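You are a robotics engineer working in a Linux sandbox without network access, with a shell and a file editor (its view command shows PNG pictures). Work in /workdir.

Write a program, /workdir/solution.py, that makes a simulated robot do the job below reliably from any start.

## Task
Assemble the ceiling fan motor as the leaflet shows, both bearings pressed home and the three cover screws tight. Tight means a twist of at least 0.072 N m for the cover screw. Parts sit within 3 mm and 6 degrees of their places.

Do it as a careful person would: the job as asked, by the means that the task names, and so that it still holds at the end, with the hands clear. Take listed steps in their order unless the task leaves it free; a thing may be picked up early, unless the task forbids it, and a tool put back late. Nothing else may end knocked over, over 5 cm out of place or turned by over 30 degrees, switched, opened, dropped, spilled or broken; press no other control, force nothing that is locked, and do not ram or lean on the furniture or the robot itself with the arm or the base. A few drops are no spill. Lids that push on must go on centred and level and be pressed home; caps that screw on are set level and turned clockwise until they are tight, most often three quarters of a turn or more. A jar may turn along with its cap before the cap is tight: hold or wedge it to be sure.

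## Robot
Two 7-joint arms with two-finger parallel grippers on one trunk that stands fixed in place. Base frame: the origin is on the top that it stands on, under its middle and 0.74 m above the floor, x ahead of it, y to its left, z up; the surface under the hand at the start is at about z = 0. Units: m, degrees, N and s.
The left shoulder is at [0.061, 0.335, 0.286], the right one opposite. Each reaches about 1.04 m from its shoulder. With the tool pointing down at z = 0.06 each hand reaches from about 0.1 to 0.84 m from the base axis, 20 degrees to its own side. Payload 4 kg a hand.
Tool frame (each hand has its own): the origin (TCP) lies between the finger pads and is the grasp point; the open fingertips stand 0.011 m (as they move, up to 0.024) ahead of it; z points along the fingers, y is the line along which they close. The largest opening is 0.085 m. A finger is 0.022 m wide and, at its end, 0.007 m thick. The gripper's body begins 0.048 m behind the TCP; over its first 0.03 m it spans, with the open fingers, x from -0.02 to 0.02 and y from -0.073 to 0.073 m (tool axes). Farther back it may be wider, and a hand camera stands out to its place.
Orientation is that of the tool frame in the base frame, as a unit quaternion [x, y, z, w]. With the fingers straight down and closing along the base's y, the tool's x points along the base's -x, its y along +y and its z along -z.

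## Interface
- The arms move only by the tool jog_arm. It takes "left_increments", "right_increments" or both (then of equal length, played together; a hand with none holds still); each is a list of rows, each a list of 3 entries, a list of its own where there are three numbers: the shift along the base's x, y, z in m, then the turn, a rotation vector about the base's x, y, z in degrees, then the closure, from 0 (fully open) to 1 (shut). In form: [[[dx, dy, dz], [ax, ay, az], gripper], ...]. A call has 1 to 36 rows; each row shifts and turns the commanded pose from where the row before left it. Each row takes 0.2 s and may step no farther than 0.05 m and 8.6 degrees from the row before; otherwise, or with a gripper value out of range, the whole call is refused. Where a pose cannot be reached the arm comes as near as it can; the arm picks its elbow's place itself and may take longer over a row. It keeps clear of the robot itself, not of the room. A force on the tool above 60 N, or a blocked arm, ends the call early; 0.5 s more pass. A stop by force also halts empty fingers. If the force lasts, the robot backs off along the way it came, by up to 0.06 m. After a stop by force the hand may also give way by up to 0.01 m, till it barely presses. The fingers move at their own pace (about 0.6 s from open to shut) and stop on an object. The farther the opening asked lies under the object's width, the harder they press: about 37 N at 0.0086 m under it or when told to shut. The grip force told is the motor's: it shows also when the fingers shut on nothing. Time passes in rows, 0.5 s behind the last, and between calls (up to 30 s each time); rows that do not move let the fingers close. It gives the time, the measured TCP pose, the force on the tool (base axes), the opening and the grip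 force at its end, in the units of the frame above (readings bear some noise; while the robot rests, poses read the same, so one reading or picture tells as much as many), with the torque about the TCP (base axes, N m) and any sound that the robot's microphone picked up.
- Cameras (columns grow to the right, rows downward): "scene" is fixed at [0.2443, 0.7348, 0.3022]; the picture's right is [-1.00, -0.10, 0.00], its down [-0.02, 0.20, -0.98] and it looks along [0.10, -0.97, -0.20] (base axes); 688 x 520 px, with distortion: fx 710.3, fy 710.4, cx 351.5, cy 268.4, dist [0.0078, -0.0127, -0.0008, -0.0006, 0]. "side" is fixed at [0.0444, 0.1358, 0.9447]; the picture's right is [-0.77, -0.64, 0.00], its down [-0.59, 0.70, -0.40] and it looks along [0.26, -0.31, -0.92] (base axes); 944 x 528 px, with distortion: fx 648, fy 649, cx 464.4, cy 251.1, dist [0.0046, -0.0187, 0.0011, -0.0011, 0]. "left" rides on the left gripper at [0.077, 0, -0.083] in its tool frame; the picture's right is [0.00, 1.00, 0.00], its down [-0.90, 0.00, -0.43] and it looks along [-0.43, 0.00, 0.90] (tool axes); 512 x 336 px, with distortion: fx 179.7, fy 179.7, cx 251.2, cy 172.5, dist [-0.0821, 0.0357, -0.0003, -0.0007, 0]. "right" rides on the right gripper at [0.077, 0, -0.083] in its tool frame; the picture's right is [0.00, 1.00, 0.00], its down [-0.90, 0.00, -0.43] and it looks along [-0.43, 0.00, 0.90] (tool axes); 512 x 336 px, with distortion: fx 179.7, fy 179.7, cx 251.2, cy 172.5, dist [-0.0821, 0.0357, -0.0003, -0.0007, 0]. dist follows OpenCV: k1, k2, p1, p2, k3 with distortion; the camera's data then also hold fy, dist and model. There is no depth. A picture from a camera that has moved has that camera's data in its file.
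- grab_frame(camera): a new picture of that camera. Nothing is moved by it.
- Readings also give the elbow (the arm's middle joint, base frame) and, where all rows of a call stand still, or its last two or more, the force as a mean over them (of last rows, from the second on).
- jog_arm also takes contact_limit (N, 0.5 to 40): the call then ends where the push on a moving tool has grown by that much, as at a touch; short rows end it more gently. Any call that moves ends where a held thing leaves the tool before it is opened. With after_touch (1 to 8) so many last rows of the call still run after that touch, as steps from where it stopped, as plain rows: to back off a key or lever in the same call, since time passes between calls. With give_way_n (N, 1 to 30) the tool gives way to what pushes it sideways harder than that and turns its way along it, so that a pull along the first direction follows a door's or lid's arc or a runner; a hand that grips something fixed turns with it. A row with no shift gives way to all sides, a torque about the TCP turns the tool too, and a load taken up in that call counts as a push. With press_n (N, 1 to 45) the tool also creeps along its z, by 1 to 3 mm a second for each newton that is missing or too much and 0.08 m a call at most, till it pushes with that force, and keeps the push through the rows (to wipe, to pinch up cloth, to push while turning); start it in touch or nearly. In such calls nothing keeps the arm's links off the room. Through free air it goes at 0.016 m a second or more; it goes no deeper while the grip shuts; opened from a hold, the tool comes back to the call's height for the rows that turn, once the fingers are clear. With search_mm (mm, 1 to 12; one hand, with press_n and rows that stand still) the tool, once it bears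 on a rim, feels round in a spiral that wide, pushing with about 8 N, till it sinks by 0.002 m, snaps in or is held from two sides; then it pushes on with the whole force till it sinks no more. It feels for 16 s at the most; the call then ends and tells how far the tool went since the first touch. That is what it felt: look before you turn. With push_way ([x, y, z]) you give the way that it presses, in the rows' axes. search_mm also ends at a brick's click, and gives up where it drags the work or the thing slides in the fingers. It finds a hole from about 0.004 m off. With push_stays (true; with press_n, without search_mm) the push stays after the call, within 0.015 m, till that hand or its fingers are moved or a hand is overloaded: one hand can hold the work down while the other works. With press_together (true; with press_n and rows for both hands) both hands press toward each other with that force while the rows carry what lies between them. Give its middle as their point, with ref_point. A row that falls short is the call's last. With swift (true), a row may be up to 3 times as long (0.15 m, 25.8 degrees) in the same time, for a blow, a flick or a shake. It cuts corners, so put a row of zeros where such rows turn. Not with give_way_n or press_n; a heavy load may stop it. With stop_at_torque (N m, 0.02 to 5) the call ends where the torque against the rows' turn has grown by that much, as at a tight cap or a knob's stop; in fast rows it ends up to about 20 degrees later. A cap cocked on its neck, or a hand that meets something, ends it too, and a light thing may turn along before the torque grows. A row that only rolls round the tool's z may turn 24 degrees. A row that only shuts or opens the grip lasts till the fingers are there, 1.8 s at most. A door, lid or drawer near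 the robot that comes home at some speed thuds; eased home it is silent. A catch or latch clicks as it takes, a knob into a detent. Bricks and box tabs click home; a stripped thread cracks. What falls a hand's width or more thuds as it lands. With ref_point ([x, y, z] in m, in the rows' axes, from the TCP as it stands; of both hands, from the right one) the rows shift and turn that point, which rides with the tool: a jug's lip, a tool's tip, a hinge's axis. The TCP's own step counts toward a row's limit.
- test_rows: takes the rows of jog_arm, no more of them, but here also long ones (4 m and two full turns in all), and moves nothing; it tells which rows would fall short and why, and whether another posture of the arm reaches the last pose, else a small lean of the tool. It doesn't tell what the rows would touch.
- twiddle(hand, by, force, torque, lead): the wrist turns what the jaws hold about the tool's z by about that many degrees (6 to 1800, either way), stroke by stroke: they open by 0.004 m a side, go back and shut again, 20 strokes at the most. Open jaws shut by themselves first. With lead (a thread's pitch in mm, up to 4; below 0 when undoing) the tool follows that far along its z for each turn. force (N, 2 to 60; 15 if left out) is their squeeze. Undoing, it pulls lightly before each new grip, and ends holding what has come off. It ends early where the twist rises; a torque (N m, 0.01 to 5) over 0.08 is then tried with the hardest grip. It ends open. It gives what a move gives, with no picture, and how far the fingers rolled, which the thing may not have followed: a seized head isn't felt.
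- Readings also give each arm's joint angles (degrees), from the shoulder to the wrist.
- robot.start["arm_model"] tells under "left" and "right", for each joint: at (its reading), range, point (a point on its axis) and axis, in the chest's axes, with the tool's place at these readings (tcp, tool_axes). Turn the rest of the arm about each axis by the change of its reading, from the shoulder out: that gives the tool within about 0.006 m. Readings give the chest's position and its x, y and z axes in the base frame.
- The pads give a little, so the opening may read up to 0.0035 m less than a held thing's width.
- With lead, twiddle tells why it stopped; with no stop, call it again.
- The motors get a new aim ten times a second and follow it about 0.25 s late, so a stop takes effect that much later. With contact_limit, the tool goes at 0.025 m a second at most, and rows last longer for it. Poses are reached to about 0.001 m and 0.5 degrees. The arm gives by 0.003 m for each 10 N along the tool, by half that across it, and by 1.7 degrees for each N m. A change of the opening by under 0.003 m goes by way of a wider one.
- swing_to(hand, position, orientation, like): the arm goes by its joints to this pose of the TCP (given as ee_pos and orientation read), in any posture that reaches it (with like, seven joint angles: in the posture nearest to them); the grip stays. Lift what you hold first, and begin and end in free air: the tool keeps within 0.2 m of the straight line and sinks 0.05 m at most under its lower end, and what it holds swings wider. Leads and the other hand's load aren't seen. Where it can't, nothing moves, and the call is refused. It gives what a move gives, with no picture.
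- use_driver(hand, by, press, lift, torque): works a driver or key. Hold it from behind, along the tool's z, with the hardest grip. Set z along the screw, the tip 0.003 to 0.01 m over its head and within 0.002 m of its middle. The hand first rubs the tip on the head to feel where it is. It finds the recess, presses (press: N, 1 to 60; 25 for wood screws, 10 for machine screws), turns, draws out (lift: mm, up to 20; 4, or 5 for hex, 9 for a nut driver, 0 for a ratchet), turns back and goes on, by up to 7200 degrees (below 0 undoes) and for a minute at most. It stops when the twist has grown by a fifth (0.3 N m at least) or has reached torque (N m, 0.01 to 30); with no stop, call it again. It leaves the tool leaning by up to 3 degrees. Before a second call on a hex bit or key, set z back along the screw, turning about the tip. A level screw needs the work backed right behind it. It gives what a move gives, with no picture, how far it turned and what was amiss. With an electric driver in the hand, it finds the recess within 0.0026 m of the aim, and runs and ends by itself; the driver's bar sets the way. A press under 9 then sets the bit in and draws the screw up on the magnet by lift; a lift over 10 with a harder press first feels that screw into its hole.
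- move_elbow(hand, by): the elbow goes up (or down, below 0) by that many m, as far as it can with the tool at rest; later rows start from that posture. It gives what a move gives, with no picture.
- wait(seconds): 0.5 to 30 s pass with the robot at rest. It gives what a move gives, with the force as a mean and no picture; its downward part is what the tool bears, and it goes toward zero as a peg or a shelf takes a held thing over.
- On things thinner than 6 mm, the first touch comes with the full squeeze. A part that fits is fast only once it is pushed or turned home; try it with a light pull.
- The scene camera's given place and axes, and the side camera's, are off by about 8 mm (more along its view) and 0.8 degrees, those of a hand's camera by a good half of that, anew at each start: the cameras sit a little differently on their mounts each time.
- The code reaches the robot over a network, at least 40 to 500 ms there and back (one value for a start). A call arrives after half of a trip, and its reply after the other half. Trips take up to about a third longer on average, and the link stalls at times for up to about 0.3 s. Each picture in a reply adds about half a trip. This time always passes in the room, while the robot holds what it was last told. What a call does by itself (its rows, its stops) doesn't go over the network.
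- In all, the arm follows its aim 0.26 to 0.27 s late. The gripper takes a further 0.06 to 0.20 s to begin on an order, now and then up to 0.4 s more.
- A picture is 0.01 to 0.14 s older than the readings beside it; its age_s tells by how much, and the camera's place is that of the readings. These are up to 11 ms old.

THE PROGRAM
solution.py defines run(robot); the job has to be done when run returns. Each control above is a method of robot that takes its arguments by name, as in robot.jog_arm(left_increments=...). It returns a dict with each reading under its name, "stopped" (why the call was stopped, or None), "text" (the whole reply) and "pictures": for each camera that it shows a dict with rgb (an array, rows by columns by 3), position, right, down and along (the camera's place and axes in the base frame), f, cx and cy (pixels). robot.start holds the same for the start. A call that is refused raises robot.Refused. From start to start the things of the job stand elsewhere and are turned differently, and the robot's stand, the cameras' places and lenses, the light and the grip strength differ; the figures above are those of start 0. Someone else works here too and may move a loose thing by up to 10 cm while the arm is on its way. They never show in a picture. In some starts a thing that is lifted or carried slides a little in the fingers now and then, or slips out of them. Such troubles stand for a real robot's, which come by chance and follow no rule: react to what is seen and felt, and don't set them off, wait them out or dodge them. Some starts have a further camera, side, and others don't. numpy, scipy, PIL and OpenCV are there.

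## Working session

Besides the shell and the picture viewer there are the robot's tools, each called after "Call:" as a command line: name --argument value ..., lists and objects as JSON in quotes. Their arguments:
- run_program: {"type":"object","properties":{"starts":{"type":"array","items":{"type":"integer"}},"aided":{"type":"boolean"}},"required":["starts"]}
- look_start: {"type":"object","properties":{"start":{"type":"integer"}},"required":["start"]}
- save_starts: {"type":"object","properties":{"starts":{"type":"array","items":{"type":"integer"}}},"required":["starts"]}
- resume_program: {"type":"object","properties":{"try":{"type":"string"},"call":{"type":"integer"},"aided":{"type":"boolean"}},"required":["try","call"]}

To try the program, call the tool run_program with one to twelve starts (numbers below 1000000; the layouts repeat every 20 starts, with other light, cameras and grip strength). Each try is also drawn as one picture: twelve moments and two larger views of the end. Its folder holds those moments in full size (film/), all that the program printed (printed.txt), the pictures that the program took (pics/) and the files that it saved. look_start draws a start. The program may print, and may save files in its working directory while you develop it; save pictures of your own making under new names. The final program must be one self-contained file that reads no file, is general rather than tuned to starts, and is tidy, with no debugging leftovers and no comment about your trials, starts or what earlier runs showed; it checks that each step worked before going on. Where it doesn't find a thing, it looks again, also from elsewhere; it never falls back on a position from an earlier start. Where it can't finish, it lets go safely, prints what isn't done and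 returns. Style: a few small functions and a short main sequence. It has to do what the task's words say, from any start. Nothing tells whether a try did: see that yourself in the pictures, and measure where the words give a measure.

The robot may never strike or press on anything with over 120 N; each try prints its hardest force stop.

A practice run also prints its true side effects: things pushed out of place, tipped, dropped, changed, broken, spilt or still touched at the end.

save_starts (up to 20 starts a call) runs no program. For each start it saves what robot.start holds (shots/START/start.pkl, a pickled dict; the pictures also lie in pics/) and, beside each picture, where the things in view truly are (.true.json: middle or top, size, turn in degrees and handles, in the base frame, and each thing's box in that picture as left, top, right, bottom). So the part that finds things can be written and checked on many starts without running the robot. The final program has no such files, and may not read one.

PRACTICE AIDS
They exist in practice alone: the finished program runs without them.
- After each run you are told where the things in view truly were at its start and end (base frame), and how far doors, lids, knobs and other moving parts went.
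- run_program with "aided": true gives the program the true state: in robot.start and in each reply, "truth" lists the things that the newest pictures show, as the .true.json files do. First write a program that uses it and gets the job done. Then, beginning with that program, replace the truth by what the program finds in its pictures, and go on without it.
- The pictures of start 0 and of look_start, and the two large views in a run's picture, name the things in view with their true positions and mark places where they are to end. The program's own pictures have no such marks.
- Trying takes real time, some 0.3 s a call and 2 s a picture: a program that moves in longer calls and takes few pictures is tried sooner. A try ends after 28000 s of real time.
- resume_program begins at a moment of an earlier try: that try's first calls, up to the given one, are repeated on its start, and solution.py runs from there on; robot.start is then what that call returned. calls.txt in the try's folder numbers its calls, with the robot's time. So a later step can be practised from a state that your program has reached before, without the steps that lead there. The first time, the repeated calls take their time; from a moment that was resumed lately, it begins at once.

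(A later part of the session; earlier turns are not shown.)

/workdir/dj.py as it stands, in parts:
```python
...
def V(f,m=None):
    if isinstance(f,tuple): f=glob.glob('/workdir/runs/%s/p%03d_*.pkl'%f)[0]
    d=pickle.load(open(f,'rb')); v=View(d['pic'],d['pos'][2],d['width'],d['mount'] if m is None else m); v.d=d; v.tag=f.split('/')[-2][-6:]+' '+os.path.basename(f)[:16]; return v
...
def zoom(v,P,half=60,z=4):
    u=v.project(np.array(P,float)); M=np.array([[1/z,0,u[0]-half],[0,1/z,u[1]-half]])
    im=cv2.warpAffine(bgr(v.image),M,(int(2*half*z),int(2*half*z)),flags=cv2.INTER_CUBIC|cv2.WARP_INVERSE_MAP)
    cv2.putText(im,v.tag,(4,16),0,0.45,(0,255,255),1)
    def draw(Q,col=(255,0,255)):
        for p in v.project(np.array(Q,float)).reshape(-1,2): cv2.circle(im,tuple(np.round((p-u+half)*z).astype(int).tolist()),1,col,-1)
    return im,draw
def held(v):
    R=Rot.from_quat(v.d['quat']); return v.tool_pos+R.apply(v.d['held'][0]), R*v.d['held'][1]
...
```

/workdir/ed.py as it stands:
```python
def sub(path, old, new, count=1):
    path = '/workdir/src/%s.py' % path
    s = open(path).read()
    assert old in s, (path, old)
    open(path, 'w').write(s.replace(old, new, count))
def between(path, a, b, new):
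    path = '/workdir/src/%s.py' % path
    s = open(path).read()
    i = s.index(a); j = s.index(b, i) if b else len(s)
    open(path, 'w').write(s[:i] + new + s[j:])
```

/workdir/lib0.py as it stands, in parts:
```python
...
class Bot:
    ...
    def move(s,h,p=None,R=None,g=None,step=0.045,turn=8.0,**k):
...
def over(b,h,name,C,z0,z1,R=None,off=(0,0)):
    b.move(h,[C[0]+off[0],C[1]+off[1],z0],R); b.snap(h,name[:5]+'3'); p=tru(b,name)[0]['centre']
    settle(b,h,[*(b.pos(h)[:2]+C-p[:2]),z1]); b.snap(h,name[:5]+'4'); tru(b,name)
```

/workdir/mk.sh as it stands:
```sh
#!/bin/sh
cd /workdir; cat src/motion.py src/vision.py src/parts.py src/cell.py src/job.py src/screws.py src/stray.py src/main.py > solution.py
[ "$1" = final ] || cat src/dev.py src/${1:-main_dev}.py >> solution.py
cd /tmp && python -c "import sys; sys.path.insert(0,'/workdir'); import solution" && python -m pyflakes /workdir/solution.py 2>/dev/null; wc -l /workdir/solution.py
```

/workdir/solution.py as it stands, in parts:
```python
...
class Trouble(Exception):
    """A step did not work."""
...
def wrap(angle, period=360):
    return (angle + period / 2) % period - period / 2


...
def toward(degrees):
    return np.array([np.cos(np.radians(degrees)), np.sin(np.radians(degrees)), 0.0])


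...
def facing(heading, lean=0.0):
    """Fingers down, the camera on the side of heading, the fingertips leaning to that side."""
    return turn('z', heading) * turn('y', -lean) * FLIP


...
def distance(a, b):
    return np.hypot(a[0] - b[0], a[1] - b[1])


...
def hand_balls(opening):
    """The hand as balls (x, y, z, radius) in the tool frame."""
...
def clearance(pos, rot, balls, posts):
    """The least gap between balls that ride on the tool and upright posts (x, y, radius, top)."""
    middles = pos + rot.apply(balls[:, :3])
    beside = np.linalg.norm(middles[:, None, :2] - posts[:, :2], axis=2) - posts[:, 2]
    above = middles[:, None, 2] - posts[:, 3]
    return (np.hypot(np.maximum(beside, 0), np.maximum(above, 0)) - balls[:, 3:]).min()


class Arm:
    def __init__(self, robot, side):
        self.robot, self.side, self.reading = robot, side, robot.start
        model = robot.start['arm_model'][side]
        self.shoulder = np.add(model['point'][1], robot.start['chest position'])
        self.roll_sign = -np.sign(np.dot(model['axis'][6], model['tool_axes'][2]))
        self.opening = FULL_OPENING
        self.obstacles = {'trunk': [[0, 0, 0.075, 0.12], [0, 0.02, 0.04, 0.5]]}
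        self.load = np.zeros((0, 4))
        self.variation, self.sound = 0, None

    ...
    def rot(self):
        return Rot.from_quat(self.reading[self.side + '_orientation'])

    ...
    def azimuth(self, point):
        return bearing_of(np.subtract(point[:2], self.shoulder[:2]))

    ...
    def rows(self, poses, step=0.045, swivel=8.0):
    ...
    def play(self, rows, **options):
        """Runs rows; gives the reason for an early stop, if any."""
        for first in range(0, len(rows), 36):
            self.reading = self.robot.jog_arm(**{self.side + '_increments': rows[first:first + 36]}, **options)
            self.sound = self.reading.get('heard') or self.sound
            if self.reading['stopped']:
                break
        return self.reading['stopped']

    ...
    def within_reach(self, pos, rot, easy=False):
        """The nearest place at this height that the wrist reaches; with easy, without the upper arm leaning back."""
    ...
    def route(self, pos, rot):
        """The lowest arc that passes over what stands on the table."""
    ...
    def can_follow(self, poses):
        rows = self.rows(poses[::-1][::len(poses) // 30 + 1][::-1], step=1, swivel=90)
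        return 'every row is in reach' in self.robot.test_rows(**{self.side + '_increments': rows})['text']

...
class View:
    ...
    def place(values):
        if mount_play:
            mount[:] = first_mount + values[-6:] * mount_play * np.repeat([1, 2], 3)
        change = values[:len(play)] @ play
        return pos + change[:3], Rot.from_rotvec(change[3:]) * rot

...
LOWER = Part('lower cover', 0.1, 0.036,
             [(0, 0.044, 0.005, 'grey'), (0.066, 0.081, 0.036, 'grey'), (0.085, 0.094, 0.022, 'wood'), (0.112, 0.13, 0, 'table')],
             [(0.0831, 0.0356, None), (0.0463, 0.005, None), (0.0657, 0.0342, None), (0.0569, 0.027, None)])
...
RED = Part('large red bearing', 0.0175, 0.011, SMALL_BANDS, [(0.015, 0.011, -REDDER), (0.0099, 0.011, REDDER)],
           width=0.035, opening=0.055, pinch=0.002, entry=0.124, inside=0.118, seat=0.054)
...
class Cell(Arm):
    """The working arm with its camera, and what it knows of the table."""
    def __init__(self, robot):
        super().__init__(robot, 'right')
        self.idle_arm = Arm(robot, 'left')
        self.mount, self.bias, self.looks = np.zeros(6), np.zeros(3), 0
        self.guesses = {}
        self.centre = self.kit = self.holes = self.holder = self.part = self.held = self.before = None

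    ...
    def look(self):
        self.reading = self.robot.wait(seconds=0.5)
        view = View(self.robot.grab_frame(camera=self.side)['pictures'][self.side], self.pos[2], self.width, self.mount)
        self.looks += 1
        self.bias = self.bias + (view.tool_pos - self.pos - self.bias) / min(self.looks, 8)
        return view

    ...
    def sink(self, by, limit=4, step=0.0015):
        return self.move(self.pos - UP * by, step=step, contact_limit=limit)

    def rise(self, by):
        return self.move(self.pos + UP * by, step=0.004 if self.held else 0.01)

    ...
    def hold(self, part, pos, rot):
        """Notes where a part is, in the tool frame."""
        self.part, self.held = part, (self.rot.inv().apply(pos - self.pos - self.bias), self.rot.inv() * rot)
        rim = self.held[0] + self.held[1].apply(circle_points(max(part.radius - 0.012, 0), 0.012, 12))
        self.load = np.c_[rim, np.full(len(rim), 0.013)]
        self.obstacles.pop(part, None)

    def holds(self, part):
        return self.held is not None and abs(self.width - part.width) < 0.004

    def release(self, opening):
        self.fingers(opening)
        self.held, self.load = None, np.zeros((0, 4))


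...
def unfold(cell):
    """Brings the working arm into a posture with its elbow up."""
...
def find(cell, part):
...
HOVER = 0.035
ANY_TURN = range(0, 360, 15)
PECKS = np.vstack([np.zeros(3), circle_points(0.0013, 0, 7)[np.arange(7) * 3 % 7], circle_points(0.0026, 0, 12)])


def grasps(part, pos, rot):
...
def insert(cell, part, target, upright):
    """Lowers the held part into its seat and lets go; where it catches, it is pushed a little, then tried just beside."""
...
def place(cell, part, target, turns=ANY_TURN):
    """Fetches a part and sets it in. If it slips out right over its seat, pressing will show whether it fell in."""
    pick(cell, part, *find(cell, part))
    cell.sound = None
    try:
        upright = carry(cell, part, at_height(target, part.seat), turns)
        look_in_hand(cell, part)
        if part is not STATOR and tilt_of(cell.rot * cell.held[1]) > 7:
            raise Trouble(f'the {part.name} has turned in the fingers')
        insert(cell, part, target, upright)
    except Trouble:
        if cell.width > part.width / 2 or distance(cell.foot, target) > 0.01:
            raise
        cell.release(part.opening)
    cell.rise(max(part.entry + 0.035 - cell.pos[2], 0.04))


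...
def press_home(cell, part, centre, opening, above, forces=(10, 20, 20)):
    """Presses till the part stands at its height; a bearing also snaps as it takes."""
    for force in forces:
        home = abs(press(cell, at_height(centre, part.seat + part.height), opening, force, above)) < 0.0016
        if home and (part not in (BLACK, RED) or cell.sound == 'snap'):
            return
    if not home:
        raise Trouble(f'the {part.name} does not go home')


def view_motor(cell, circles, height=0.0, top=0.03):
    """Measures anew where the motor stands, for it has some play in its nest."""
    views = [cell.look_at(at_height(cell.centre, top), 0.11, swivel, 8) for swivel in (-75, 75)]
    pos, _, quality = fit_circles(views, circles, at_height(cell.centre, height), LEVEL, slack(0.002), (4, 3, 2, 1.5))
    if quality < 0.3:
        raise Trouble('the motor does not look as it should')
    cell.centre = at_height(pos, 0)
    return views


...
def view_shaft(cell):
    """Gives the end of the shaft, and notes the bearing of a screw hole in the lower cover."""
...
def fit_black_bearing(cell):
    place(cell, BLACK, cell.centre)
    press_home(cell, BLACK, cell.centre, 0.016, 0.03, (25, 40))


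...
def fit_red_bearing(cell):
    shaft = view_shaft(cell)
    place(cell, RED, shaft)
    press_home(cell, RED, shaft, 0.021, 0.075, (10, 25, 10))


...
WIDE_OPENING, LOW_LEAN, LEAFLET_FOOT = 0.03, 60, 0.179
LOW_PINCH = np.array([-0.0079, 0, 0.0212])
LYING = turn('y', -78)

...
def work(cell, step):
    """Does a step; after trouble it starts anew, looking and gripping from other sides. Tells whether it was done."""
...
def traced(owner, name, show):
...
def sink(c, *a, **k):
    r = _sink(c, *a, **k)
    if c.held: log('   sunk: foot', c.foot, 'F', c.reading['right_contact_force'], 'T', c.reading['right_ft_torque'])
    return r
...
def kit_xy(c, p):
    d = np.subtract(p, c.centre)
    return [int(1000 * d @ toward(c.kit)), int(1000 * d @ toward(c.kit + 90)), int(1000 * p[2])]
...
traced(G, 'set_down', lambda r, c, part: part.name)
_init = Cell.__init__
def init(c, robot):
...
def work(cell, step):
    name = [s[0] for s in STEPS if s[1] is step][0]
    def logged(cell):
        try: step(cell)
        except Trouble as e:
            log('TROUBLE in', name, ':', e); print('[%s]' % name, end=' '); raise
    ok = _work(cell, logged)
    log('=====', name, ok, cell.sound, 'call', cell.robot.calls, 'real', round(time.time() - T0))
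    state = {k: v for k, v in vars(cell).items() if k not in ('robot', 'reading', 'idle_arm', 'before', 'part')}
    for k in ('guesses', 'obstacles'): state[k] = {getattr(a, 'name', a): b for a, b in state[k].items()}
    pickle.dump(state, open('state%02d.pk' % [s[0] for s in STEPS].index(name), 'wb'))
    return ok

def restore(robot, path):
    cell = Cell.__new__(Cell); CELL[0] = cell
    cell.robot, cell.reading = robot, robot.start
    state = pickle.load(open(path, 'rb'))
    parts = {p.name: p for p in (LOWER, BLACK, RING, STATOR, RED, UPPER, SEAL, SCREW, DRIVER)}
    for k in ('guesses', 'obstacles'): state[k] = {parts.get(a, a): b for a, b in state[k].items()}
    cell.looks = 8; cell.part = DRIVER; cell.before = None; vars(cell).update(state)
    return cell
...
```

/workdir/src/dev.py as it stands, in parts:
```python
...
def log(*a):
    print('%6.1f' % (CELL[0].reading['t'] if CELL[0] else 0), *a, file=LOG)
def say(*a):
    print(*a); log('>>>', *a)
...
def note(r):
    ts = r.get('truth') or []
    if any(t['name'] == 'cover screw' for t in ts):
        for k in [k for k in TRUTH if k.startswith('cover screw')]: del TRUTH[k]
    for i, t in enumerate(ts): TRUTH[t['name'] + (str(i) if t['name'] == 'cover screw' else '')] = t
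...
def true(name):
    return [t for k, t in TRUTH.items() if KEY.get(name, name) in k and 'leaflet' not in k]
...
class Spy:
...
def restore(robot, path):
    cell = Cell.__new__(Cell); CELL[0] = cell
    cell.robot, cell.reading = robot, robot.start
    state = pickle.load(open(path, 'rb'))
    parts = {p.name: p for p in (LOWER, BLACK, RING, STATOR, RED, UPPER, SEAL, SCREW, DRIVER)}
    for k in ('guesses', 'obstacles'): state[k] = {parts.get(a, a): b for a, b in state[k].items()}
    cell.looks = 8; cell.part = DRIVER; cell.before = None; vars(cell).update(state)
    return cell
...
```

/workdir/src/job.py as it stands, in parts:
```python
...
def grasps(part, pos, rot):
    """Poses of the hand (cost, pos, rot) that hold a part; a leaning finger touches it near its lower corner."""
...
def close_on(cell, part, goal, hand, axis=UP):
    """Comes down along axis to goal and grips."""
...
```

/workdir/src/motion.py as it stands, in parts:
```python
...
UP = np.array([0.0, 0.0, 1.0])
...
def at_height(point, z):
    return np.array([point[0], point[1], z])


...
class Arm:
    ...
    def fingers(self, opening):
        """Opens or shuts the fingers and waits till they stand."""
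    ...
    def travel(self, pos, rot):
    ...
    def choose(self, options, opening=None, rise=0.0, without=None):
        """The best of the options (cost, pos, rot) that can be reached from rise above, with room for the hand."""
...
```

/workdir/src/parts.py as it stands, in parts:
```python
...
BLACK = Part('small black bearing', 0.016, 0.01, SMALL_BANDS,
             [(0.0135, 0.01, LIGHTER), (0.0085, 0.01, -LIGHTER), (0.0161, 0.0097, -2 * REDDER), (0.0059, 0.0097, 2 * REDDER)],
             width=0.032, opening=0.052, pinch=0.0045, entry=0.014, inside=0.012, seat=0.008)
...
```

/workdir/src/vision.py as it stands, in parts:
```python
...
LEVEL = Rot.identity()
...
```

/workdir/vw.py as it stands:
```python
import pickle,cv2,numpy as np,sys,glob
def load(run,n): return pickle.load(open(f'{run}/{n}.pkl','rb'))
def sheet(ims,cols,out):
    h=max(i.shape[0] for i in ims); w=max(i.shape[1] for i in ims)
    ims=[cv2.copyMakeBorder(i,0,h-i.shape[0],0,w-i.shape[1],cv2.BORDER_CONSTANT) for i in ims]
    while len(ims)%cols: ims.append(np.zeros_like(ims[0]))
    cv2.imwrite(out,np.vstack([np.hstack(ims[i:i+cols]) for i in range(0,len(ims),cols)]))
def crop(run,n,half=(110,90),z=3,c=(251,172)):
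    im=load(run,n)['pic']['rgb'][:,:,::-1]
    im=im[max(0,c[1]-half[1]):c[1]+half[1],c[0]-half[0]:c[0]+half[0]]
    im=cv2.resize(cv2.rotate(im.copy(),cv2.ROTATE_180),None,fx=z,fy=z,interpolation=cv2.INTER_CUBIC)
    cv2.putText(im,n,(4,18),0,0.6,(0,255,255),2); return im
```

```bash
cd /workdir && cat > src/main_x.py <<'E'


def run(robot):
    c = restore(Spy(robot), '/workdir/runs/042_start230/state01.pk')
    def tell(tag):
        note(robot.grab_frame(camera='right')); r = c.reading
        say(tag, c.pos, r['right_contact_force'], c.width, r.get('heard'), (r.get('stopped') or '')[:70], [(t['centre'], t['tilt'], t['yaw']) for t in true('black bear') + true('lower')])
    tell('start')
    goal, hand = c.choose(grasps(BLACK, at_height(c.centre, BLACK.seat + 0.0015), LEVEL), 0.044, 0.04, without='motor')
    c.opening = 0.044
    c.travel(goal + 0.04 * UP, hand)
    close_on(c, BLACK, goal, hand); tell('gripped')
    for _ in range(3):
        c.move(c.pos + UP * 0.003, step=0.001); tell('pulled')
    c.move(c.pos - UP * 0.0095, step=0.001); tell('down')
    c.fingers(0.044); tell('open')
E
./mk.sh main_x
```

```text
1611 /workdir/solution.py
```

Call:
resume_program --try "042_start230" --call 157 --aided true

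```text
start 230: the program ran to its end; ended at 290 s after 25 calls; force stops 0; side effects: none; picture: runs/043_start230/film.png
truly, at the start (base frame, m): rotor ring middle [0.269, -0.289, 0.009], turned -93.0 degrees; wound stator middle [0.444, -0.37, 0.056], turned -137.0 degrees; upper motor cover middle [0.431, 0.129, 0.021], turned 85.0 degrees; grey dust seal middle [0.149, -0.131, 0.005], turned 115.0 degrees; small black bearing middle [0.245, 0.244, 0.005], turned -71.0 degrees; large red bearing middle [0.262, 0.046, 0.006], turned 60.0 degrees; cover screw middle [0.505, -0.035, 0.041], turned -90.0 degrees; cover screw middle [0.505, -0.065, 0.041], turned -90.0 degrees; cover screw middle [0.505, -0.095, 0.041], turned -90.0 degrees; yellow screwdriver middle [0.505, -0.128, 0.083], turned -90.0 degrees; stator block middle [0.45, -0.29, 0.008], turned -90.0 degrees; yellow sleeve middle [0.32, 0.31, 0.03], turned -90.0 degrees; ceiling fan motor leaflet middle [0.638, -0.077, 0.133], turned -90.0 degrees; black sleeve middle [0.32, 0.35, 0.03], turned -90.0 degrees; red sleeve middle [0.32, 0.39, 0.03], turned -90.0 degrees; lower motor cover middle [0.36, -0.08, 0.018], turned -90.0 degrees
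truly, at the end (base frame, m): rotor ring middle [0.269, -0.289, 0.009], turned -93.0 degrees; wound stator middle [0.444, -0.37, 0.056], turned -137.0 degrees; upper motor cover middle [0.431, 0.129, 0.021], turned 85.0 degrees; grey dust seal middle [0.149, -0.131, 0.005], turned 115.0 degrees; small black bearing middle [0.36, -0.079, 0.013], turned -104.0 degrees; large red bearing middle [0.262, 0.046, 0.006], turned 60.0 degrees; cover screw middle [0.505, -0.035, 0.041], turned -90.0 degrees; cover screw middle [0.505, -0.065, 0.041], turned -90.0 degrees; cover screw middle [0.505, -0.095, 0.041], turned -90.0 degrees; lower motor cover middle [0.36, -0.08, 0.018], turned -90.0 degrees; yellow screwdriver middle [0.505, -0.128, 0.083], turned -90.0 degrees; stator block middle [0.45, -0.29, 0.008], turned -90.0 degrees; ceiling fan motor leaflet middle [0.638, -0.077, 0.133], turned -90.0 degrees; yellow sleeve middle [0.32, 0.31, 0.03], turned -90.0 degrees; large stator middle [0.36, 0.57, 0.061], turned -90.0 degrees; black sleeve middle [0.32, 0.35, 0.03], turned -90.0 degrees
start [ 0.3609 -0.0789  0.0564] [0.4, 0.2, 0.2] 0.0157 None  [([0.359, -0.08, 0.013], 180, -104.0), ([0.36, -0.08, 0.018], 0, -90.0)]
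gripped [ 0.3601 -0.0801  0.0377] [0.0, -0.6, 0.1] 0.0318 None  [([0.36, -0.08, 0.013], 179, -104.0), ([0.36, -0.08, 0.018], 0, -90.0)]
pulled [ 0.3597 -0.0806  0.0407] [0.2, -0.6, 0.3] 0.0318 None  [([0.36, -0.08, 0.016], 179, -104.0), ([0.36, -0.08, 0.018], 0, -90.0)]
pulled [ 0.3597 -0.0799  0.0438] [-0.2, 0.0, -0.4] 0.0318 None  [([0.36, -0.079, 0.02], 179, -104.0), ([0.36, -0.08, 0.018], 0, -90.0)]
pulled [ 0.36   -0.0798  0.0474] [-0.1, 0.9, -0.2] 0.0318 None  [([0.36, -0.079, 0.023], 179, -104.0), ([0.36, -0.08, 0.018], 0, -90.0)]
down [ 0.3599 -0.0797  0.038 ] [-0.4, 0.9, 0.5] 0.0318 None  [([0.36, -0.079, 0.013], 179, -104.0), ([0.36, -0.08, 0.018], 0, -90.0)]
open [ 0.3602 -0.0796  0.0368] [0.2, -0.4, 0.0] 0.0447 None  [([0.36, -0.079, 0.013], 180, -104.0), ([0.36, -0.08, 0.018], 0, -90.0)]
```

```bash
cd /workdir && cat > t78.py <<'E'
from dj import *
ims=[]
for n,p in ((16,[0.2453,0.2436,0.008]),(17,[0.2453,0.2436,0.008]),(18,None),(21,[0.289,0.1024,0.008]),(22,[0.289,0.1024,0.008]),(23,None)):
    v=V(('042_start230',n)); ims.append(zoom(v,p or held(v)[0]+UP*0.005,40,4)[0])
sheet(ims,3,'v/a.png')
import re,collections
for f in sorted(glob.glob('runs/0[234]*/log.txt')):
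    t=open(f).read()
    for name,step in (('small black bearing','press the black bearing home'),('large red bearing','press the red bearing home'),('dust seal','fit the dust seal'),('rotor ring','fit the rotor ring')):
        n=len(re.findall('TROUBLE in %s : (stopped|.*did not come|.*has slid)'%step,t))
        if n: print(f[5:-8],name,n,re.findall('===== %s (\\w+ \\w+)'%step,t),re.findall(r' find %s .*tilt [\d.]+/(\d+)'%name,t))
print(collections.Counter(m for f in glob.glob('runs/0[34]*/log.txt') for m in re.findall(r'===== (fit the [a-z ]+ \w+ \w+) call',open(f).read())))
import json
for s in range(20):
    print(s,[(t['name'][:12],t['tilt']) for t in json.load(open('shots/%d/pics/000_scene.true.json'%s)) if t['tilt']>20],end=' ')
E
python t78.py; ls v | head -50
```

```text
022_start23 small black bearing 1 ['False call'] ['0', '0']
022_start30 small black bearing 1 ['True call'] ['0', '0']
022_start36 rotor ring 1 ['True call'] ['0', '0']
023_start1 large red bearing 1 ['True snap'] ['0', '0']
023_start1 rotor ring 1 ['True None'] ['0', '0']
023_start26 large red bearing 1 ['True snap'] ['0', '0']
023_start26 rotor ring 1 ['True None'] ['0', '0']
023_start36 large red bearing 1 ['True snap'] ['0', '0']
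032_start3 small black bearing 1 ['True snap'] ['0', '0']
032_start3 rotor ring 1 ['True None'] ['0', '0']
032_start44 small black bearing 1 ['True snap'] ['0', '0', '0']
032_start47 rotor ring 1 ['True None'] ['0', '0']
032_start54 large red bearing 1 ['True snap'] ['0', '0']
032_start54 rotor ring 2 ['True None'] ['0', '0', '0']
032_start59 rotor ring 1 ['True None'] ['0', '0', '0']
033_start72 rotor ring 1 ['True None'] ['0', '0']
035_start102 rotor ring 1 ['True None'] []
035_start103 small black bearing 1 ['True None'] []
035_start103 large red bearing 1 ['True snap'] []
035_start119 rotor ring 1 ['True None'] []
036_start124 small black bearing 4 ['True snap'] []
036_start130 small black bearing 1 ['True snap'] []
039_start142 large red bearing 1 ['True snap'] []
039_start142 dust seal 1 ['True None'] []
039_start147 large red bearing 2 ['True snap'] []
042_start200 rotor ring 1 ['True None'] []
042_start219 small black bearing 1 ['True snap'] []
042_start219 rotor ring 1 ['True None'] []
042_start230 small black bearing 1 ['True None'] []
042_start230 large red bearing 1 ['True snap'] []
Counter({'fit the rotor ring True None': 71, 'fit the stator True None': 71, 'fit the upper cover True None': 71, 'fit the dust seal True None': 63, 'fit the dust seal True snap': 5})
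a.png
b.png
c.png
f.png
leaf_0.png
leaf_1.png
leaf_all.png
scene.png
side0.png
side1.png
Traceback (most recent call last):
  File "/workdir/t78.py", line 15, in <module>
    print(s,[(t['name'][:12],t['tilt']) for t in json.load(open('shots/%d/pics/000_scene.true.json'%s)) if t['tilt']>20],end=' ')
                                                                                                           ~^^^^^^^^
TypeError: string indices must be integers, not 'str'
```

View /workdir/v/a.png

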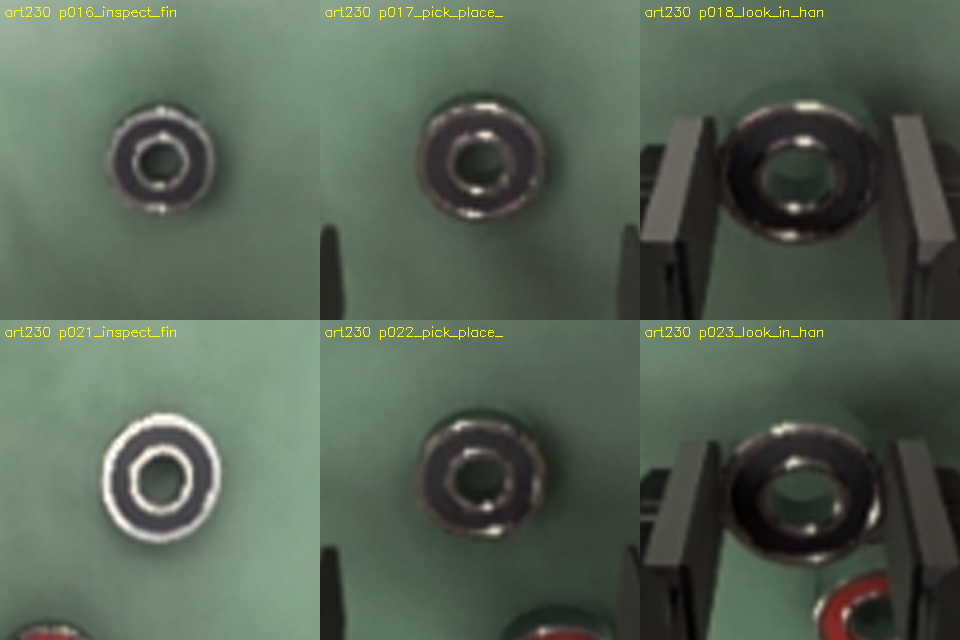

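```bash
cd /workdir && grep -l "dust seal True snap" runs/0[34]*/log.txt | tr '\n' ' '; cat > /tmp/e.py <<'E'
import sys; sys.path.insert(0,'/workdir')
from ed import *
sub('motion', "self.variation, self.sound = 0, None", "self.variation, self.snapped = 0, False")
sub('motion', "self.sound = self.reading.get('heard') or self.sound", "self.snapped |= 'snap' in (self.reading.get('heard') or '')")
sub('cell', "self.guesses = {}\n", "self.guesses, self.upside_down = {}, set()\n")
sub('job', "cell.sound = None", "cell.snapped = False")
sub('job', "cell.sound == 'snap'", "cell.snapped")
sub('job', "ANY_TURN = range(0, 360, 15)\n", "ANY_TURN = range(0, 360, 15)\nSWING = (50, 20, -10, -40)\nLOW_PINCH = np.array([-0.0079, 0, 0.0212])\n")
sub('stray', "LOW_PINCH = np.array([-0.0079, 0, 0.0212])\n", "")
sub('job', '''def view_motor(cell''', '''def comes_out(cell, part, centre):
    """Tries a bearing with a light pull; a loose one stays in the hand."""
    pos, above = at_height(centre, part.seat), part.entry - part.seat + HOVER
    goal, hand = cell.choose(grasps(part, pos, LEVEL), part.opening, above, 'motor')
    cell.opening = part.opening
    cell.travel(goal + UP * above, hand)
    close_on(cell, part, goal, hand)
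    cell.hold(part, pos, LEVEL)
    if cell.move(cell.pos + UP * 0.006, step=0.001, contact_limit=2.5):
        cell.move(goal - cell.bias, step=0.001)
        cell.release(part.opening)
        cell.rise(above)
    return cell.holds(part)


def room_to_swing(cell, part, spots):
    """The spot and heading at which the hand has most room to swing from one low lean to the other."""
    balls, posts, ranked = hand_balls(part.opening), cell.posts(part), []
    for spot in spots:
        for heading in ANY_TURN:
            swing = [(at_height(spot, 0.025), facing(heading, lean)) for lean in SWING]
            cost = 150 * max(distance(cell.within_reach(*pose, easy=True), spot) for pose in swing)
            cost += max(0, abs(wrap(heading - cell.azimuth(spot))) - 90) / 15 + 10 * abs(distance(spot, cell.shoulder) - 0.5)
            ranked.append((min(clearance(*pose, balls, posts) for pose in swing), cost, spot, heading, swing))
    for gap, _, spot, heading, swing in sorted(ranked, key=lambda option: option[1] + 600 * max(0, 0.025 - option[0]))[:40]:
        if gap > 0.005 and cell.can_follow(cell.route(*swing[0]) + [pose for pose in swing for _ in range(3)]):
            return spot, heading
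    raise Trouble(f'there is no room to turn the {part.name} over')


def turn_over(cell, part):
    """Stands a bearing on its rim between the fingers, takes a new grip and lays it on its other face."""
    spot, heading = room_to_swing(cell, part, find(cell, part)[:1])
    cell.opening, last = part.opening, facing(heading, SWING[-1])
    cell.travel(at_height(spot, 0.07), facing(heading, SWING[0]))
    for height, pinch, lean in ((part.height / 2, LOW_PINCH, SWING[0]), (part.radius, np.array([0.004, 0, 0.0195]), 30)):
        hand = facing(heading, lean)
        close_on(cell, part, at_height(spot, height + 0.0005) - hand.apply(pinch), hand)
        cell.play(cell.rows([(at_height(spot, 0.028) - rot.apply(pinch) - cell.bias, rot) for rot in (hand, last)], 0.006))
        cell.sink(0.025, 3, 0.001)
        cell.release(part.width + 0.012)
    cell.upside_down.remove(part)
    cell.rise(0.06)
    unfold(cell)


def fit_bearing(cell, part, centre, *pressing):
    """A bearing that has fallen on its wrong face looks the same but does not take hold: it is taken out and turned over."""
    if part in cell.upside_down:
        turn_over(cell, part)
    place(cell, part, centre)
    press_home(cell, part, centre, *pressing)
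    if cell.snapped:
        return
    spots = [cell.centre + radius * toward(cell.kit + angle) for radius in (0.15, 0.19, 0.23) for angle in range(60, 271, 15)]
    cell.guesses[part], _ = room_to_swing(cell, part, spots)
    if comes_out(cell, part, centre):
        cell.upside_down.add(part)
        raise Trouble(f'the {part.name} does not take hold')


def view_motor(cell''')
sub('job', '''    place(cell, BLACK, cell.centre)
    press_home(cell, BLACK, cell.centre, 0.016, 0.03, (25, 40))''', '''    fit_bearing(cell, BLACK, cell.centre, 0.016, 0.03, (25, 40))''')
sub('job', '''    shaft = view_shaft(cell)
    place(cell, RED, shaft)
    press_home(cell, RED, shaft, 0.021, 0.075, (10, 25, 10))''', '''    fit_bearing(cell, RED, view_shaft(cell), 0.021, 0.075, (10, 25, 10))''')
sub('dev', "ok, cell.sound,", "ok, 'snap' if cell.snapped else None,")
sub('dev', "cell.looks = 8;", "cell.looks = 8; cell.snapped = False; cell.upside_down = set();")
sub('dev', "'before', 'part')}", "'before', 'part', 'upside_down')}")
sub('dev', "_init = Cell.__init__", """traced(G, 'room_to_swing', lambda r, c, part, s: '%s dist %.2f roll %d' % (kit_xy(c, r[0]), distance(r[0], c.shoulder), wrap(r[1] - c.azimuth(r[0]))))
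traced(G, 'comes_out', lambda r, c, *a: '%s F %s' % (r, c.reading['right_contact_force']))
traced(G, 'turn_over', lambda r, c, part: part.name)
_init = Cell.__init__""")
E
python /tmp/e.py && cat > src/main_x.py <<'E'


def run(robot):
    c = Cell(Spy(robot))
    def state(tag, part):
        say('%d' % c.reading['t'], tag, c.snapped, [(t['centre'], t['tilt']) for t in true(part.name)])
    try:
        work(c, survey)
        if int(c.mount[0] * 1e7) % 5 < 2:
            part, step = RED, fit_red_bearing
            work(c, fit_black_bearing)
            say('fast black comes out:', comes_out(c, BLACK, c.centre))
            work(c, fit_stator)
        else:
            part, step = BLACK, fit_black_bearing
        c.upside_down.add(part)
        work(c, step); c.look(); state(part.name, part)
        say('fast comes out:', comes_out(c, part, c.centre)); c.look(); state('lower', LOWER)
    except Exception: say(traceback.format_exc()[-600:])
E
./mk.sh main_x; cat > /tmp/dry.py <<'E'
import sys,os,pickle,time; sys.path.insert(0,'/workdir'); os.chdir('/tmp')
from solution import *
import solution
class R:
    start=pickle.load(open('/workdir/shots/230/start.pkl','rb'))
    def test_rows(s,**k): assert len(k['right_increments'])<=36; return {'text':'every row is in reach'}
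for s in (230,147,217,228,234,144):
    c=restore(R(),'/workdir/runs/042_start%d/state00.pk'%s); t=time.time()
    spots = [c.centre + radius * toward(c.kit + angle) for radius in (0.15, 0.19, 0.23) for angle in range(60, 271, 15)]
    sp,h=room_to_swing(c,BLACK,spots); print(s,kit_xy(c,sp),round(distance(sp,c.shoulder),2),round(wrap(h-c.azimuth(sp))),[round(clearance(at_height(sp,0.025),facing(h,l),hand_balls(0.052),c.posts(BLACK)),3) for l in SWING],round(time.time()-t,1))
E
python /tmp/dry.py
```

```text
runs/032_start57/log.txt runs/032_start59/log.txt runs/033_start68/log.txt runs/033_start69/log.txt runs/042_start217/log.txt 1676 /workdir/solution.py
230 [-115, 199, 0] 0.49 22 [np.float64(0.024), np.float64(0.041), np.float64(0.041), np.float64(0.036)] 0.5
147 [-59, -222, 0] 0.36 -42 [np.float64(0.007), np.float64(0.015), np.float64(0.013), np.float64(0.022)] 0.6
217 [-230, 0, 0] 0.33 -82 [np.float64(0.02), np.float64(0.034), np.float64(0.032), np.float64(0.023)] 0.5
228 [-115, 199, 0] 0.24 50 [np.float64(0.024), np.float64(0.03), np.float64(0.029), np.float64(0.027)] 0.6
234 [-59, -222, 0] 0.61 90 [np.float64(0.039), np.float64(0.053), np.float64(0.047), np.float64(0.028)] 0.5
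144 [-162, 162, 0] 0.44 33 [np.float64(0.024), np.float64(0.045), np.float64(0.043), np.float64(0.04)] 0.5
```

```bash
cd /workdir && for r in 042_start217 033_start68 032_start57 042_start234 042_start215; do echo $r; tac runs/$r/log.txt | sed -n '1,/look_in_hand dust/p' | tac | grep -v " aim \|>>>" | cut -c1-190; grep "heard" runs/$r/log.txt | grep -v thud | cut -c1-110; done; grep -h "heard" runs/0[34]*/log.txt | grep -o "'heard': '[^']*'" | sort | uniq -c
```

```text
042_start217
1548.8 look_in_hand dust seal held [-0.9 -0.1 23.4] [ 0.017 -0.009 -1.   ] w 0.0316 
1553.4 #976 move/sink/sink contac=3.5 [0.524, -0.2952, 0.1459] F [0.7, 0.0, 1.2] T [-0.02, 0.05, 0.01] w 0.0316 row 6: touch {}
1555.3    sunk: foot [ 0.5228 -0.2947  0.1225] F [0.7, 0.0, 1.2] T [-0.02, 0.05, 0.01]
1555.3 #977 move/sink/sink contac=7 [0.525, -0.2954, 0.1457] F [-0.5, -0.7, 1.5] T [-0.05, 0.0, -0.01] w 0.0316 row 4: touch {}
1556.8    sunk: foot [ 0.5238 -0.2949  0.1223] F [-0.5, -0.7, 1.5] T [-0.05, 0.0, -0.01]
1561.9 #984 move/sink/sink contac=3.5 [0.525, -0.296, 0.1457] F [-0.3, 0.0, 1.1] T [0.0, 0.0, 0.01] w 0.0316 row 5: touch {}
1563.5    sunk: foot [ 0.5238 -0.2955  0.1223] F [-0.3, 0.0, 1.1] T [0.0, 0.0, 0.01]
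1563.5 #985 move/sink/sink contac=7 [0.525, -0.2964, 0.1455] F [-0.2, 0.6, 0.7] T [0.01, 0.04, 0.04] w 0.0316 row 5: touch {'heard': 'pop'}
1565.1    sunk: foot [ 0.5238 -0.2959  0.1221] F [-0.2, 0.6, 0.7] T [0.01, 0.04, 0.04]
1565.1 #986 move/rise/insert  [0.5256, -0.2964, 0.1493] F [0.6, 0.5, 0.3] T [0.01, -0.02, -0.02] w 0.0316  {'heard': 'snap'}
1570.2 #992 move/sink/sink contac=3.5 [0.5238, -0.2962, 0.1019] F [0.0, -0.7, 1.2] T [-0.01, 0.03, 0.0] w 0.0316 row 34: touch {}
1577.7    sunk: foot [ 0.5226 -0.2957  0.0785] F [0.0, -0.7, 1.2] T [-0.01, 0.03, 0.0]
1580.0 insert dust seal
1589.7 #1004 move/sink/sink contac=3 [0.5242, -0.296, 0.112] F [0.4, 0.0, 0.8] T [-0.03, 0.0, -0.01] w 0.0209 row 7: touch {}
1591.8 #1005 rest/press/press_home press_=10 [0.5242, -0.296, 0.1119] F [-3.1, -0.3, 9.7] T [-0.04, 0.07, -0.02] w 0.0209  {}
1595.2 press excess -0.0001
1595.2 ===== fit the dust seal True snap call 1006 real 2815
 139.5 #102 move/sink/sink contac=3 [0.5247, -0.2957, 0.0432] F [-0.7, -0.3, -0.4] T [-0.01, -0.01, 0.0] w 0.0
 431.8 #326 move/sink/sink contac=3.5 [0.5253, -0.2963, 0.0792] F [-1.7, -0.5, -0.9] T [-0.06, 0.03, -0.01] w 
1563.5 #985 move/sink/sink contac=7 [0.525, -0.2964, 0.1455] F [-0.2, 0.6, 0.7] T [0.01, 0.04, 0.04] w 0.0316 
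1565.1 #986 move/rise/insert  [0.5256, -0.2964, 0.1493] F [0.6, 0.5, 0.3] T [0.01, -0.02, -0.02] w 0.0316  {'h
033_start68
1497.9 look_in_hand dust seal held [ 8.7 -0.2 27.3] [-0.509 -0.004 -0.86 ] w 0.0313 err [-1.  -0.6 -0.2] tilt 0.7/0
1504.5 #1000 move/sink/sink contac=3.5 [0.3652, -0.3771, 0.1498] F [-0.7, 0.0, 0.3] T [-0.01, -0.01, -0.01] w 0.0313 row 8: touch {}
1506.7    sunk: foot [ 0.3592 -0.3788  0.1219] F [-0.7, 0.0, 0.3] T [-0.01, -0.01, -0.01]
1506.7 #1001 move/sink/sink contac=10.0 [0.366, -0.3771, 0.1497] F [-0.9, -0.4, 1.7] T [0.0, 0.02, 0.06] w 0.0313 row 5: touch {}
1508.2    sunk: foot [ 0.36   -0.3789  0.1218] F [-0.9, -0.4, 1.7] T [0.0, 0.02, 0.06]
1513.0 #1008 move/sink/sink contac=3.5 [0.3666, -0.3768, 0.1507] F [-0.9, -0.4, 0.2] T [-0.02, -0.01, -0.01] w 0.0313 row 4: touch {}
1514.4    sunk: foot [ 0.3605 -0.3785  0.1228] F [-0.9, -0.4, 0.2] T [-0.02, -0.01, -0.01]
1514.4 #1009 move/sink/sink contac=10.0 [0.3669, -0.3771, 0.1507] F [-0.3, 0.5, 1.4] T [0.02, 0.0, 0.0] w 0.0313 row 4: touch {'heard': 'pop'}
1515.8    sunk: foot [ 0.3609 -0.3789  0.1228] F [-0.3, 0.5, 1.4] T [0.02, 0.0, 0.0]
1515.8 #1010 move/rise/insert  [0.3669, -0.3774, 0.1529] F [0.9, -0.4, -1.0] T [-0.02, -0.01, -0.01] w 0.0313  {'heard': 'snap'}
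1520.6 #1016 move/sink/sink contac=3.5 [0.3644, -0.3774, 0.1496] F [0.3, -0.2, -0.2] T [-0.04, -0.02, 0.0] w 0.0313 row 5: touch {}
1522.1    sunk: foot [ 0.3583 -0.3792  0.1217] F [0.3, -0.2, -0.2] T [-0.04, -0.02, 0.0]
1528.9    sunk: foot [ 0.3585 -0.3787  0.078 ] F [-2.1, 0.9, 8.6] T [0.01, -0.02, 0.05]
1531.5 insert dust seal
1541.8 #1029 move/sink/sink contac=3 [0.3599, -0.3794, 0.1121] F [-1.0, 0.4, 0.5] T [0.06, 0.01, 0.02] w 0.0214 row 10: touch {}
1544.3 #1030 rest/press/press_home press_=10 [0.3601, -0.3796, 0.112] F [-2.3, -0.4, 11.8] T [0.09, 0.05, 0.0] w 0.0214  {}
1547.7 press excess -0.0000
1547.7 ===== fit the dust seal True snap call 1031 real 2661
 146.2 #102 move/sink/sink contac=3 [0.3596, -0.3798, 0.043] F [0.2, 0.4, -0.2] T [0.03, 0.0, 0.02] w 0.0157 r
 381.8 #291 move/sink/sink contac=3.5 [0.3663, -0.3765, 0.0817] F [-0.3, 1.7, -3.1] T [0.06, -0.05, 0.0] w 0.0
1514.4 #1009 move/sink/sink contac=10.0 [0.3669, -0.3771, 0.1507] F [-0.3, 0.5, 1.4] T [0.02, 0.0, 0.0] w 0.03
1515.8 #1010 move/rise/insert  [0.3669, -0.3774, 0.1529] F [0.9, -0.4, -1.0] T [-0.02, -0.01, -0.01] w 0.0313 
032_start57
2071.1 look_in_hand dust seal held [-1.8 -0.2 26.2] [-0.011 -0.001 -1.   ] w 0.0317 err [-1.7  0.2 -0.8] tilt 0.5/1
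2078.8 #1252 move/sink/sink contac=3.5 [0.5266, -0.2969, 0.1477] F [-0.2, 0.3, -0.1] T [-0.02, 0.03, -0.02] w 0.0317 row 7: touch {}
2080.9    sunk: foot [ 0.5247 -0.2962  0.1215] F [-0.2, 0.3, -0.1] T [-0.02, 0.03, -0.02]
2080.9 #1253 move/sink/sink contac=10.0 [0.5272, -0.2978, 0.1474] F [-1.2, -0.3, 1.0] T [0.03, 0.01, -0.02] w 0.0317 row 6: touch {'heard': 'pop'}
2082.9    sunk: foot [ 0.5253 -0.2971  0.1212] F [-1.2, -0.3, 1.0] T [0.03, 0.01, -0.02]
2082.9 #1254 move/rise/insert  [0.5272, -0.2977, 0.1498] F [0.9, 0.3, 0.0] T [0.01, 0.01, 0.01] w 0.0317  {'heard': 'snap'}
2084.8 #1256 move/sink/sink contac=3.5 [0.5272, -0.2973, 0.1483] F [0.0, 0.1, 0.4] T [-0.02, 0.01, 0.0] w 0.0317 row 4: touch {}
2086.3    sunk: foot [ 0.5253 -0.2966  0.1221] F [0.0, 0.1, 0.4] T [-0.02, 0.01, 0.0]
2086.3 #1257 move/sink/sink contac=10.0 [0.5272, -0.2972, 0.1479] F [-0.3, -0.7, 0.1] T [-0.01, 0.01, 0.04] w 0.0317 row 6: touch {}
2088.2    sunk: foot [ 0.5253 -0.2965  0.1217] F [-0.3, -0.7, 0.1] T [-0.01, 0.01, 0.04]
2093.8 #1264 move/sink/sink contac=3.5 [0.5262, -0.2966, 0.1469] F [-0.9, -0.3, 0.5] T [0.01, -0.01, 0.01] w 0.0317 row 6: touch {}
2095.7    sunk: foot [ 0.5243 -0.2959  0.1207] F [-0.9, -0.3, 0.5] T [0.01, -0.01, 0.01]
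2095.7 #1265 move/sink/sink contac=10.0 [0.5262, -0.2972, 0.1463] F [-1.2, -0.4, -0.4] T [-0.01, 0.0, 0.01] w 0.0317 row 6: touch {'heard': 'pop'}
2097.7    sunk: foot [ 0.5243 -0.2965  0.1201] F [-1.2, -0.4, -0.4] T [-0.01, 0.0, 0.01]
2097.7 #1266 move/rise/insert  [0.5249, -0.2978, 0.1493] F [0.2, 0.3, 0.2] T [-0.02, -0.01, -0.02] w 0.0317  {'heard': 'snap'}
2102.4 #1271 move/sink/sink contac=3.5 [0.5278, -0.2985, 0.1484] F [-0.1, 0.5, -0.3] T [0.0, 0.01, -0.02] w 0.0317 row 3: touch {}
2103.7    sunk: foot [ 0.5259 -0.2978  0.1222] F [-0.1, 0.5, -0.3] T [0.0, 0.01, -0.02]
2103.7 #1272 move/sink/sink contac=10.0 [0.5279, -0.2988, 0.1485] F [0.1, 1.3, 1.3] T [0.03, 0.0, 0.0] w 0.0317 row 5: touch {}
2105.4    sunk: foot [ 0.526  -0.2981  0.1223] F [0.1, 1.3, 1.3] T [0.03, 0.0, 0.0]
2111.0 #1279 move/sink/sink contac=3.5 [0.5277, -0.2962, 0.1481] F [0.1, 0.0, 1.1] T [0.02, 0.0, -0.02] w 0.0317 row 4: touch {}
2112.4    sunk: foot [ 0.5258 -0.2955  0.1219] F [0.1, 0.0, 1.1] T [0.02, 0.0, -0.02]
2112.4 #1280 move/sink/sink contac=10.0 [0.5276, -0.2955, 0.1479] F [-0.2, 0.4, 0.8] T [-0.01, 0.0, 0.04] w 0.0317 row 6: touch {}
2114.4    sunk: foot [ 0.5257 -0.2948  0.1217] F [-0.2, 0.4, 0.8] T [-0.01, 0.0, 0.04]
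2120.2 #1287 move/sink/sink contac=3.5 [0.5269, -0.299, 0.1477] F [-0.1, -0.3, -0.4] T [0.0, 0.0, 0.0] w 0.0317 row 4: touch {}
2121.7    sunk: foot [ 0.525  -0.2983  0.1215] F [-0.1, -0.3, -0.4] T [0.0, 0.0, 0.0]
2121.7 #1288 move/sink/sink contac=10.0 [0.5262, -0.2985, 0.1472] F [0.5, 0.3, 0.8] T [0.01, -0.03, -0.01] w 0.0317 row 7: touch {}
2123.8    sunk: foot [ 0.5244 -0.2978  0.121 ] F [0.5, 0.3, 0.8] T [0.01, -0.03, -0.01]
2129.6 #1295 move/sink/sink contac=3.5 [0.528, -0.2958, 0.1481] F [0.4, 0.2, 0.9] T [0.0, 0.0, 0.01] w 0.0317 row 5: touch {}
2131.3    sunk: foot [ 0.5261 -0.2951  0.1219] F [0.4, 0.2, 0.9] T [0.0, 0.0, 0.01]
2131.3 #1296 move/sink/sink contac=10.0 [0.5279, -0.2961, 0.1481] F [0.9, 0.3, 1.3] T [-0.02, 0.02, -0.01] w 0.0317 row 5: touch {}
2133.0    sunk: foot [ 0.5262 -0.2954  0.1219] F [0.9, 0.3, 1.3] T [-0.02, 0.02, -0.01]
2135.8 #1300 move/sink/sink contac=3.5 [0.5248, -0.2984, 0.1465] F [0.3, -0.2, 1.5] T [-0.04, -0.02, -0.01] w 0.0317 row 7: touch {}
2137.9    sunk: foot [ 0.5229 -0.2975  0.1203] F [0.3, -0.2, 1.5] T [-0.04, -0.02, -0.01]
2144.6    sunk: foot [ 0.5227 -0.2978  0.0779] F [-3.5, 1.5, 6.6] T [0.08, -0.01, 0.02]
2147.7 insert dust seal
2158.3 #1313 move/sink/sink contac=3 [0.5243, -0.2966, 0.112] F [0.3, -0.4, 0.5] T [-0.04, 0.0, -0.01] w 0.0208 row 7: touch {}
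2160.4 #1314 rest/press/press_home press_=10 [0.5244, -0.2967, 0.1119] F [-3.5, -0.3, 10.2] T [0.04, 0.09, -0.01] w 0.0208  {}
2164.1 press excess -0.0001
2164.1 ===== fit the dust seal True snap call 1315 real 3116
 150.4 #101 move/sink/sink contac=3 [0.5232, -0.2954, 0.0431] F [0.2, 0.1, -0.9] T [-0.02, 0.03, 0.0] w 0.0155
 408.9 #288 move/sink/sink contac=3.5 [0.5242, -0.2968, 0.0794] F [-1.6, -0.7, -2.0] T [-0.02, -0.02, -0.02] w
2080.9 #1253 move/sink/sink contac=10.0 [0.5272, -0.2978, 0.1474] F [-1.2, -0.3, 1.0] T [0.03, 0.01, -0.02] w 
2082.9 #1254 move/rise/insert  [0.5272, -0.2977, 0.1498] F [0.9, 0.3, 0.0] T [0.01, 0.01, 0.01] w 0.0317  {'he
2095.7 #1265 move/sink/sink contac=10.0 [0.5262, -0.2972, 0.1463] F [-1.2, -0.4, -0.4] T [-0.01, 0.0, 0.01] w 
2097.7 #1266 move/rise/insert  [0.5249, -0.2978, 0.1493] F [0.2, 0.3, 0.2] T [-0.02, -0.01, -0.02] w 0.0317  {
042_start234
1402.2 look_in_hand dust seal held [ 0.6  0.1 24.5] [ 0.009  0.002 -1.   ] w 0.0319 
1408.8 #936 move/sink/sink contac=3.5 [0.5216, -0.2968, 0.1459] F [-0.4, -0.1, 0.4] T [0.03, -0.01, 0.02] w 0.0319 row 8: touch {}
1411.0    sunk: foot [ 0.522  -0.2969  0.1214] F [-0.4, -0.1, 0.4] T [0.03, -0.01, 0.02]
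1411.0 #937 move/sink/sink contac=7 [0.5225, -0.297, 0.1028] F [-0.5, 0.3, -0.1] T [0.02, -0.02, 0.02] w 0.0319 row 31: touch {}
1418.2    sunk: foot [ 0.5229 -0.297   0.0783] F [-0.5, 0.3, -0.1] T [0.02, -0.02, 0.02]
1420.8 insert dust seal
1429.8 #949 move/sink/sink contac=3 [0.5229, -0.2968, 0.112] F [-1.1, -0.7, 0.4] T [0.01, 0.02, 0.02] w 0.0214 row 8: touch {}
1432.0 #950 rest/press/press_home press_=10 [0.523, -0.2968, 0.112] F [-3.0, 0.1, 10.6] T [-0.03, 0.05, 0.03] w 0.0214  {}
1435.3 press excess -0.0000
1435.3 ===== fit the dust seal True None call 951 real 2623
 126.4 #97 move/sink/sink contac=3 [0.5222, -0.2968, 0.0431] F [-0.5, -0.3, 0.0] T [0.0, 0.02, 0.0] w 0.016 ro
 367.2 #291 move/sink/sink contac=3 [0.525, -0.2966, 0.0896] F [1.0, -0.8, 0.1] T [-0.05, -0.01, 0.04] w 0.021
042_start215
1440.9 look_in_hand dust seal held [ 0.  -0.1 24.7] [ 0.021  0.004 -1.   ] w 0.0317 
1446.2 #932 move/sink/sink contac=3.5 [0.3602, -0.0804, 0.1035] F [1.2, -0.2, -0.1] T [0.03, 0.0, -0.01] w 0.0317 row 36: touch {}
1453.9    sunk: foot [ 0.3607 -0.0805  0.0788] F [1.2, -0.2, -0.1] T [0.03, 0.0, -0.01]
1456.1 insert dust seal
1465.5 #944 move/sink/sink contac=3 [0.3606, -0.0799, 0.112] F [-0.2, -0.7, 1.1] T [0.01, 0.01, -0.01] w 0.0217 row 9: touch {}
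1467.9 #945 rest/press/press_home press_=10 [0.3605, -0.0797, 0.1119] F [-1.8, -3.2, 9.6] T [0.06, 0.12, 0.04] w 0.0217  {}
1471.3 press excess -0.0001
1471.3 ===== fit the dust seal True None call 946 real 2465
 143.4 #107 rest/press/press_home press_=25 [0.3597, -0.0797, 0.0423] F [-4.4, -4.3, 25.1] T [-0.03, 0.2, 0.02
 399.8 #316 move/sink/sink contac=3.5 [0.3602, -0.0795, 0.0794] F [0.6, -0.5, -1.4] T [0.0, -0.02, -0.02] w 0.
     11 'heard': 'pop'
    150 'heard': 'snap'
     10 'heard': 'thud'
      1 'heard': 'thud, thud'
```

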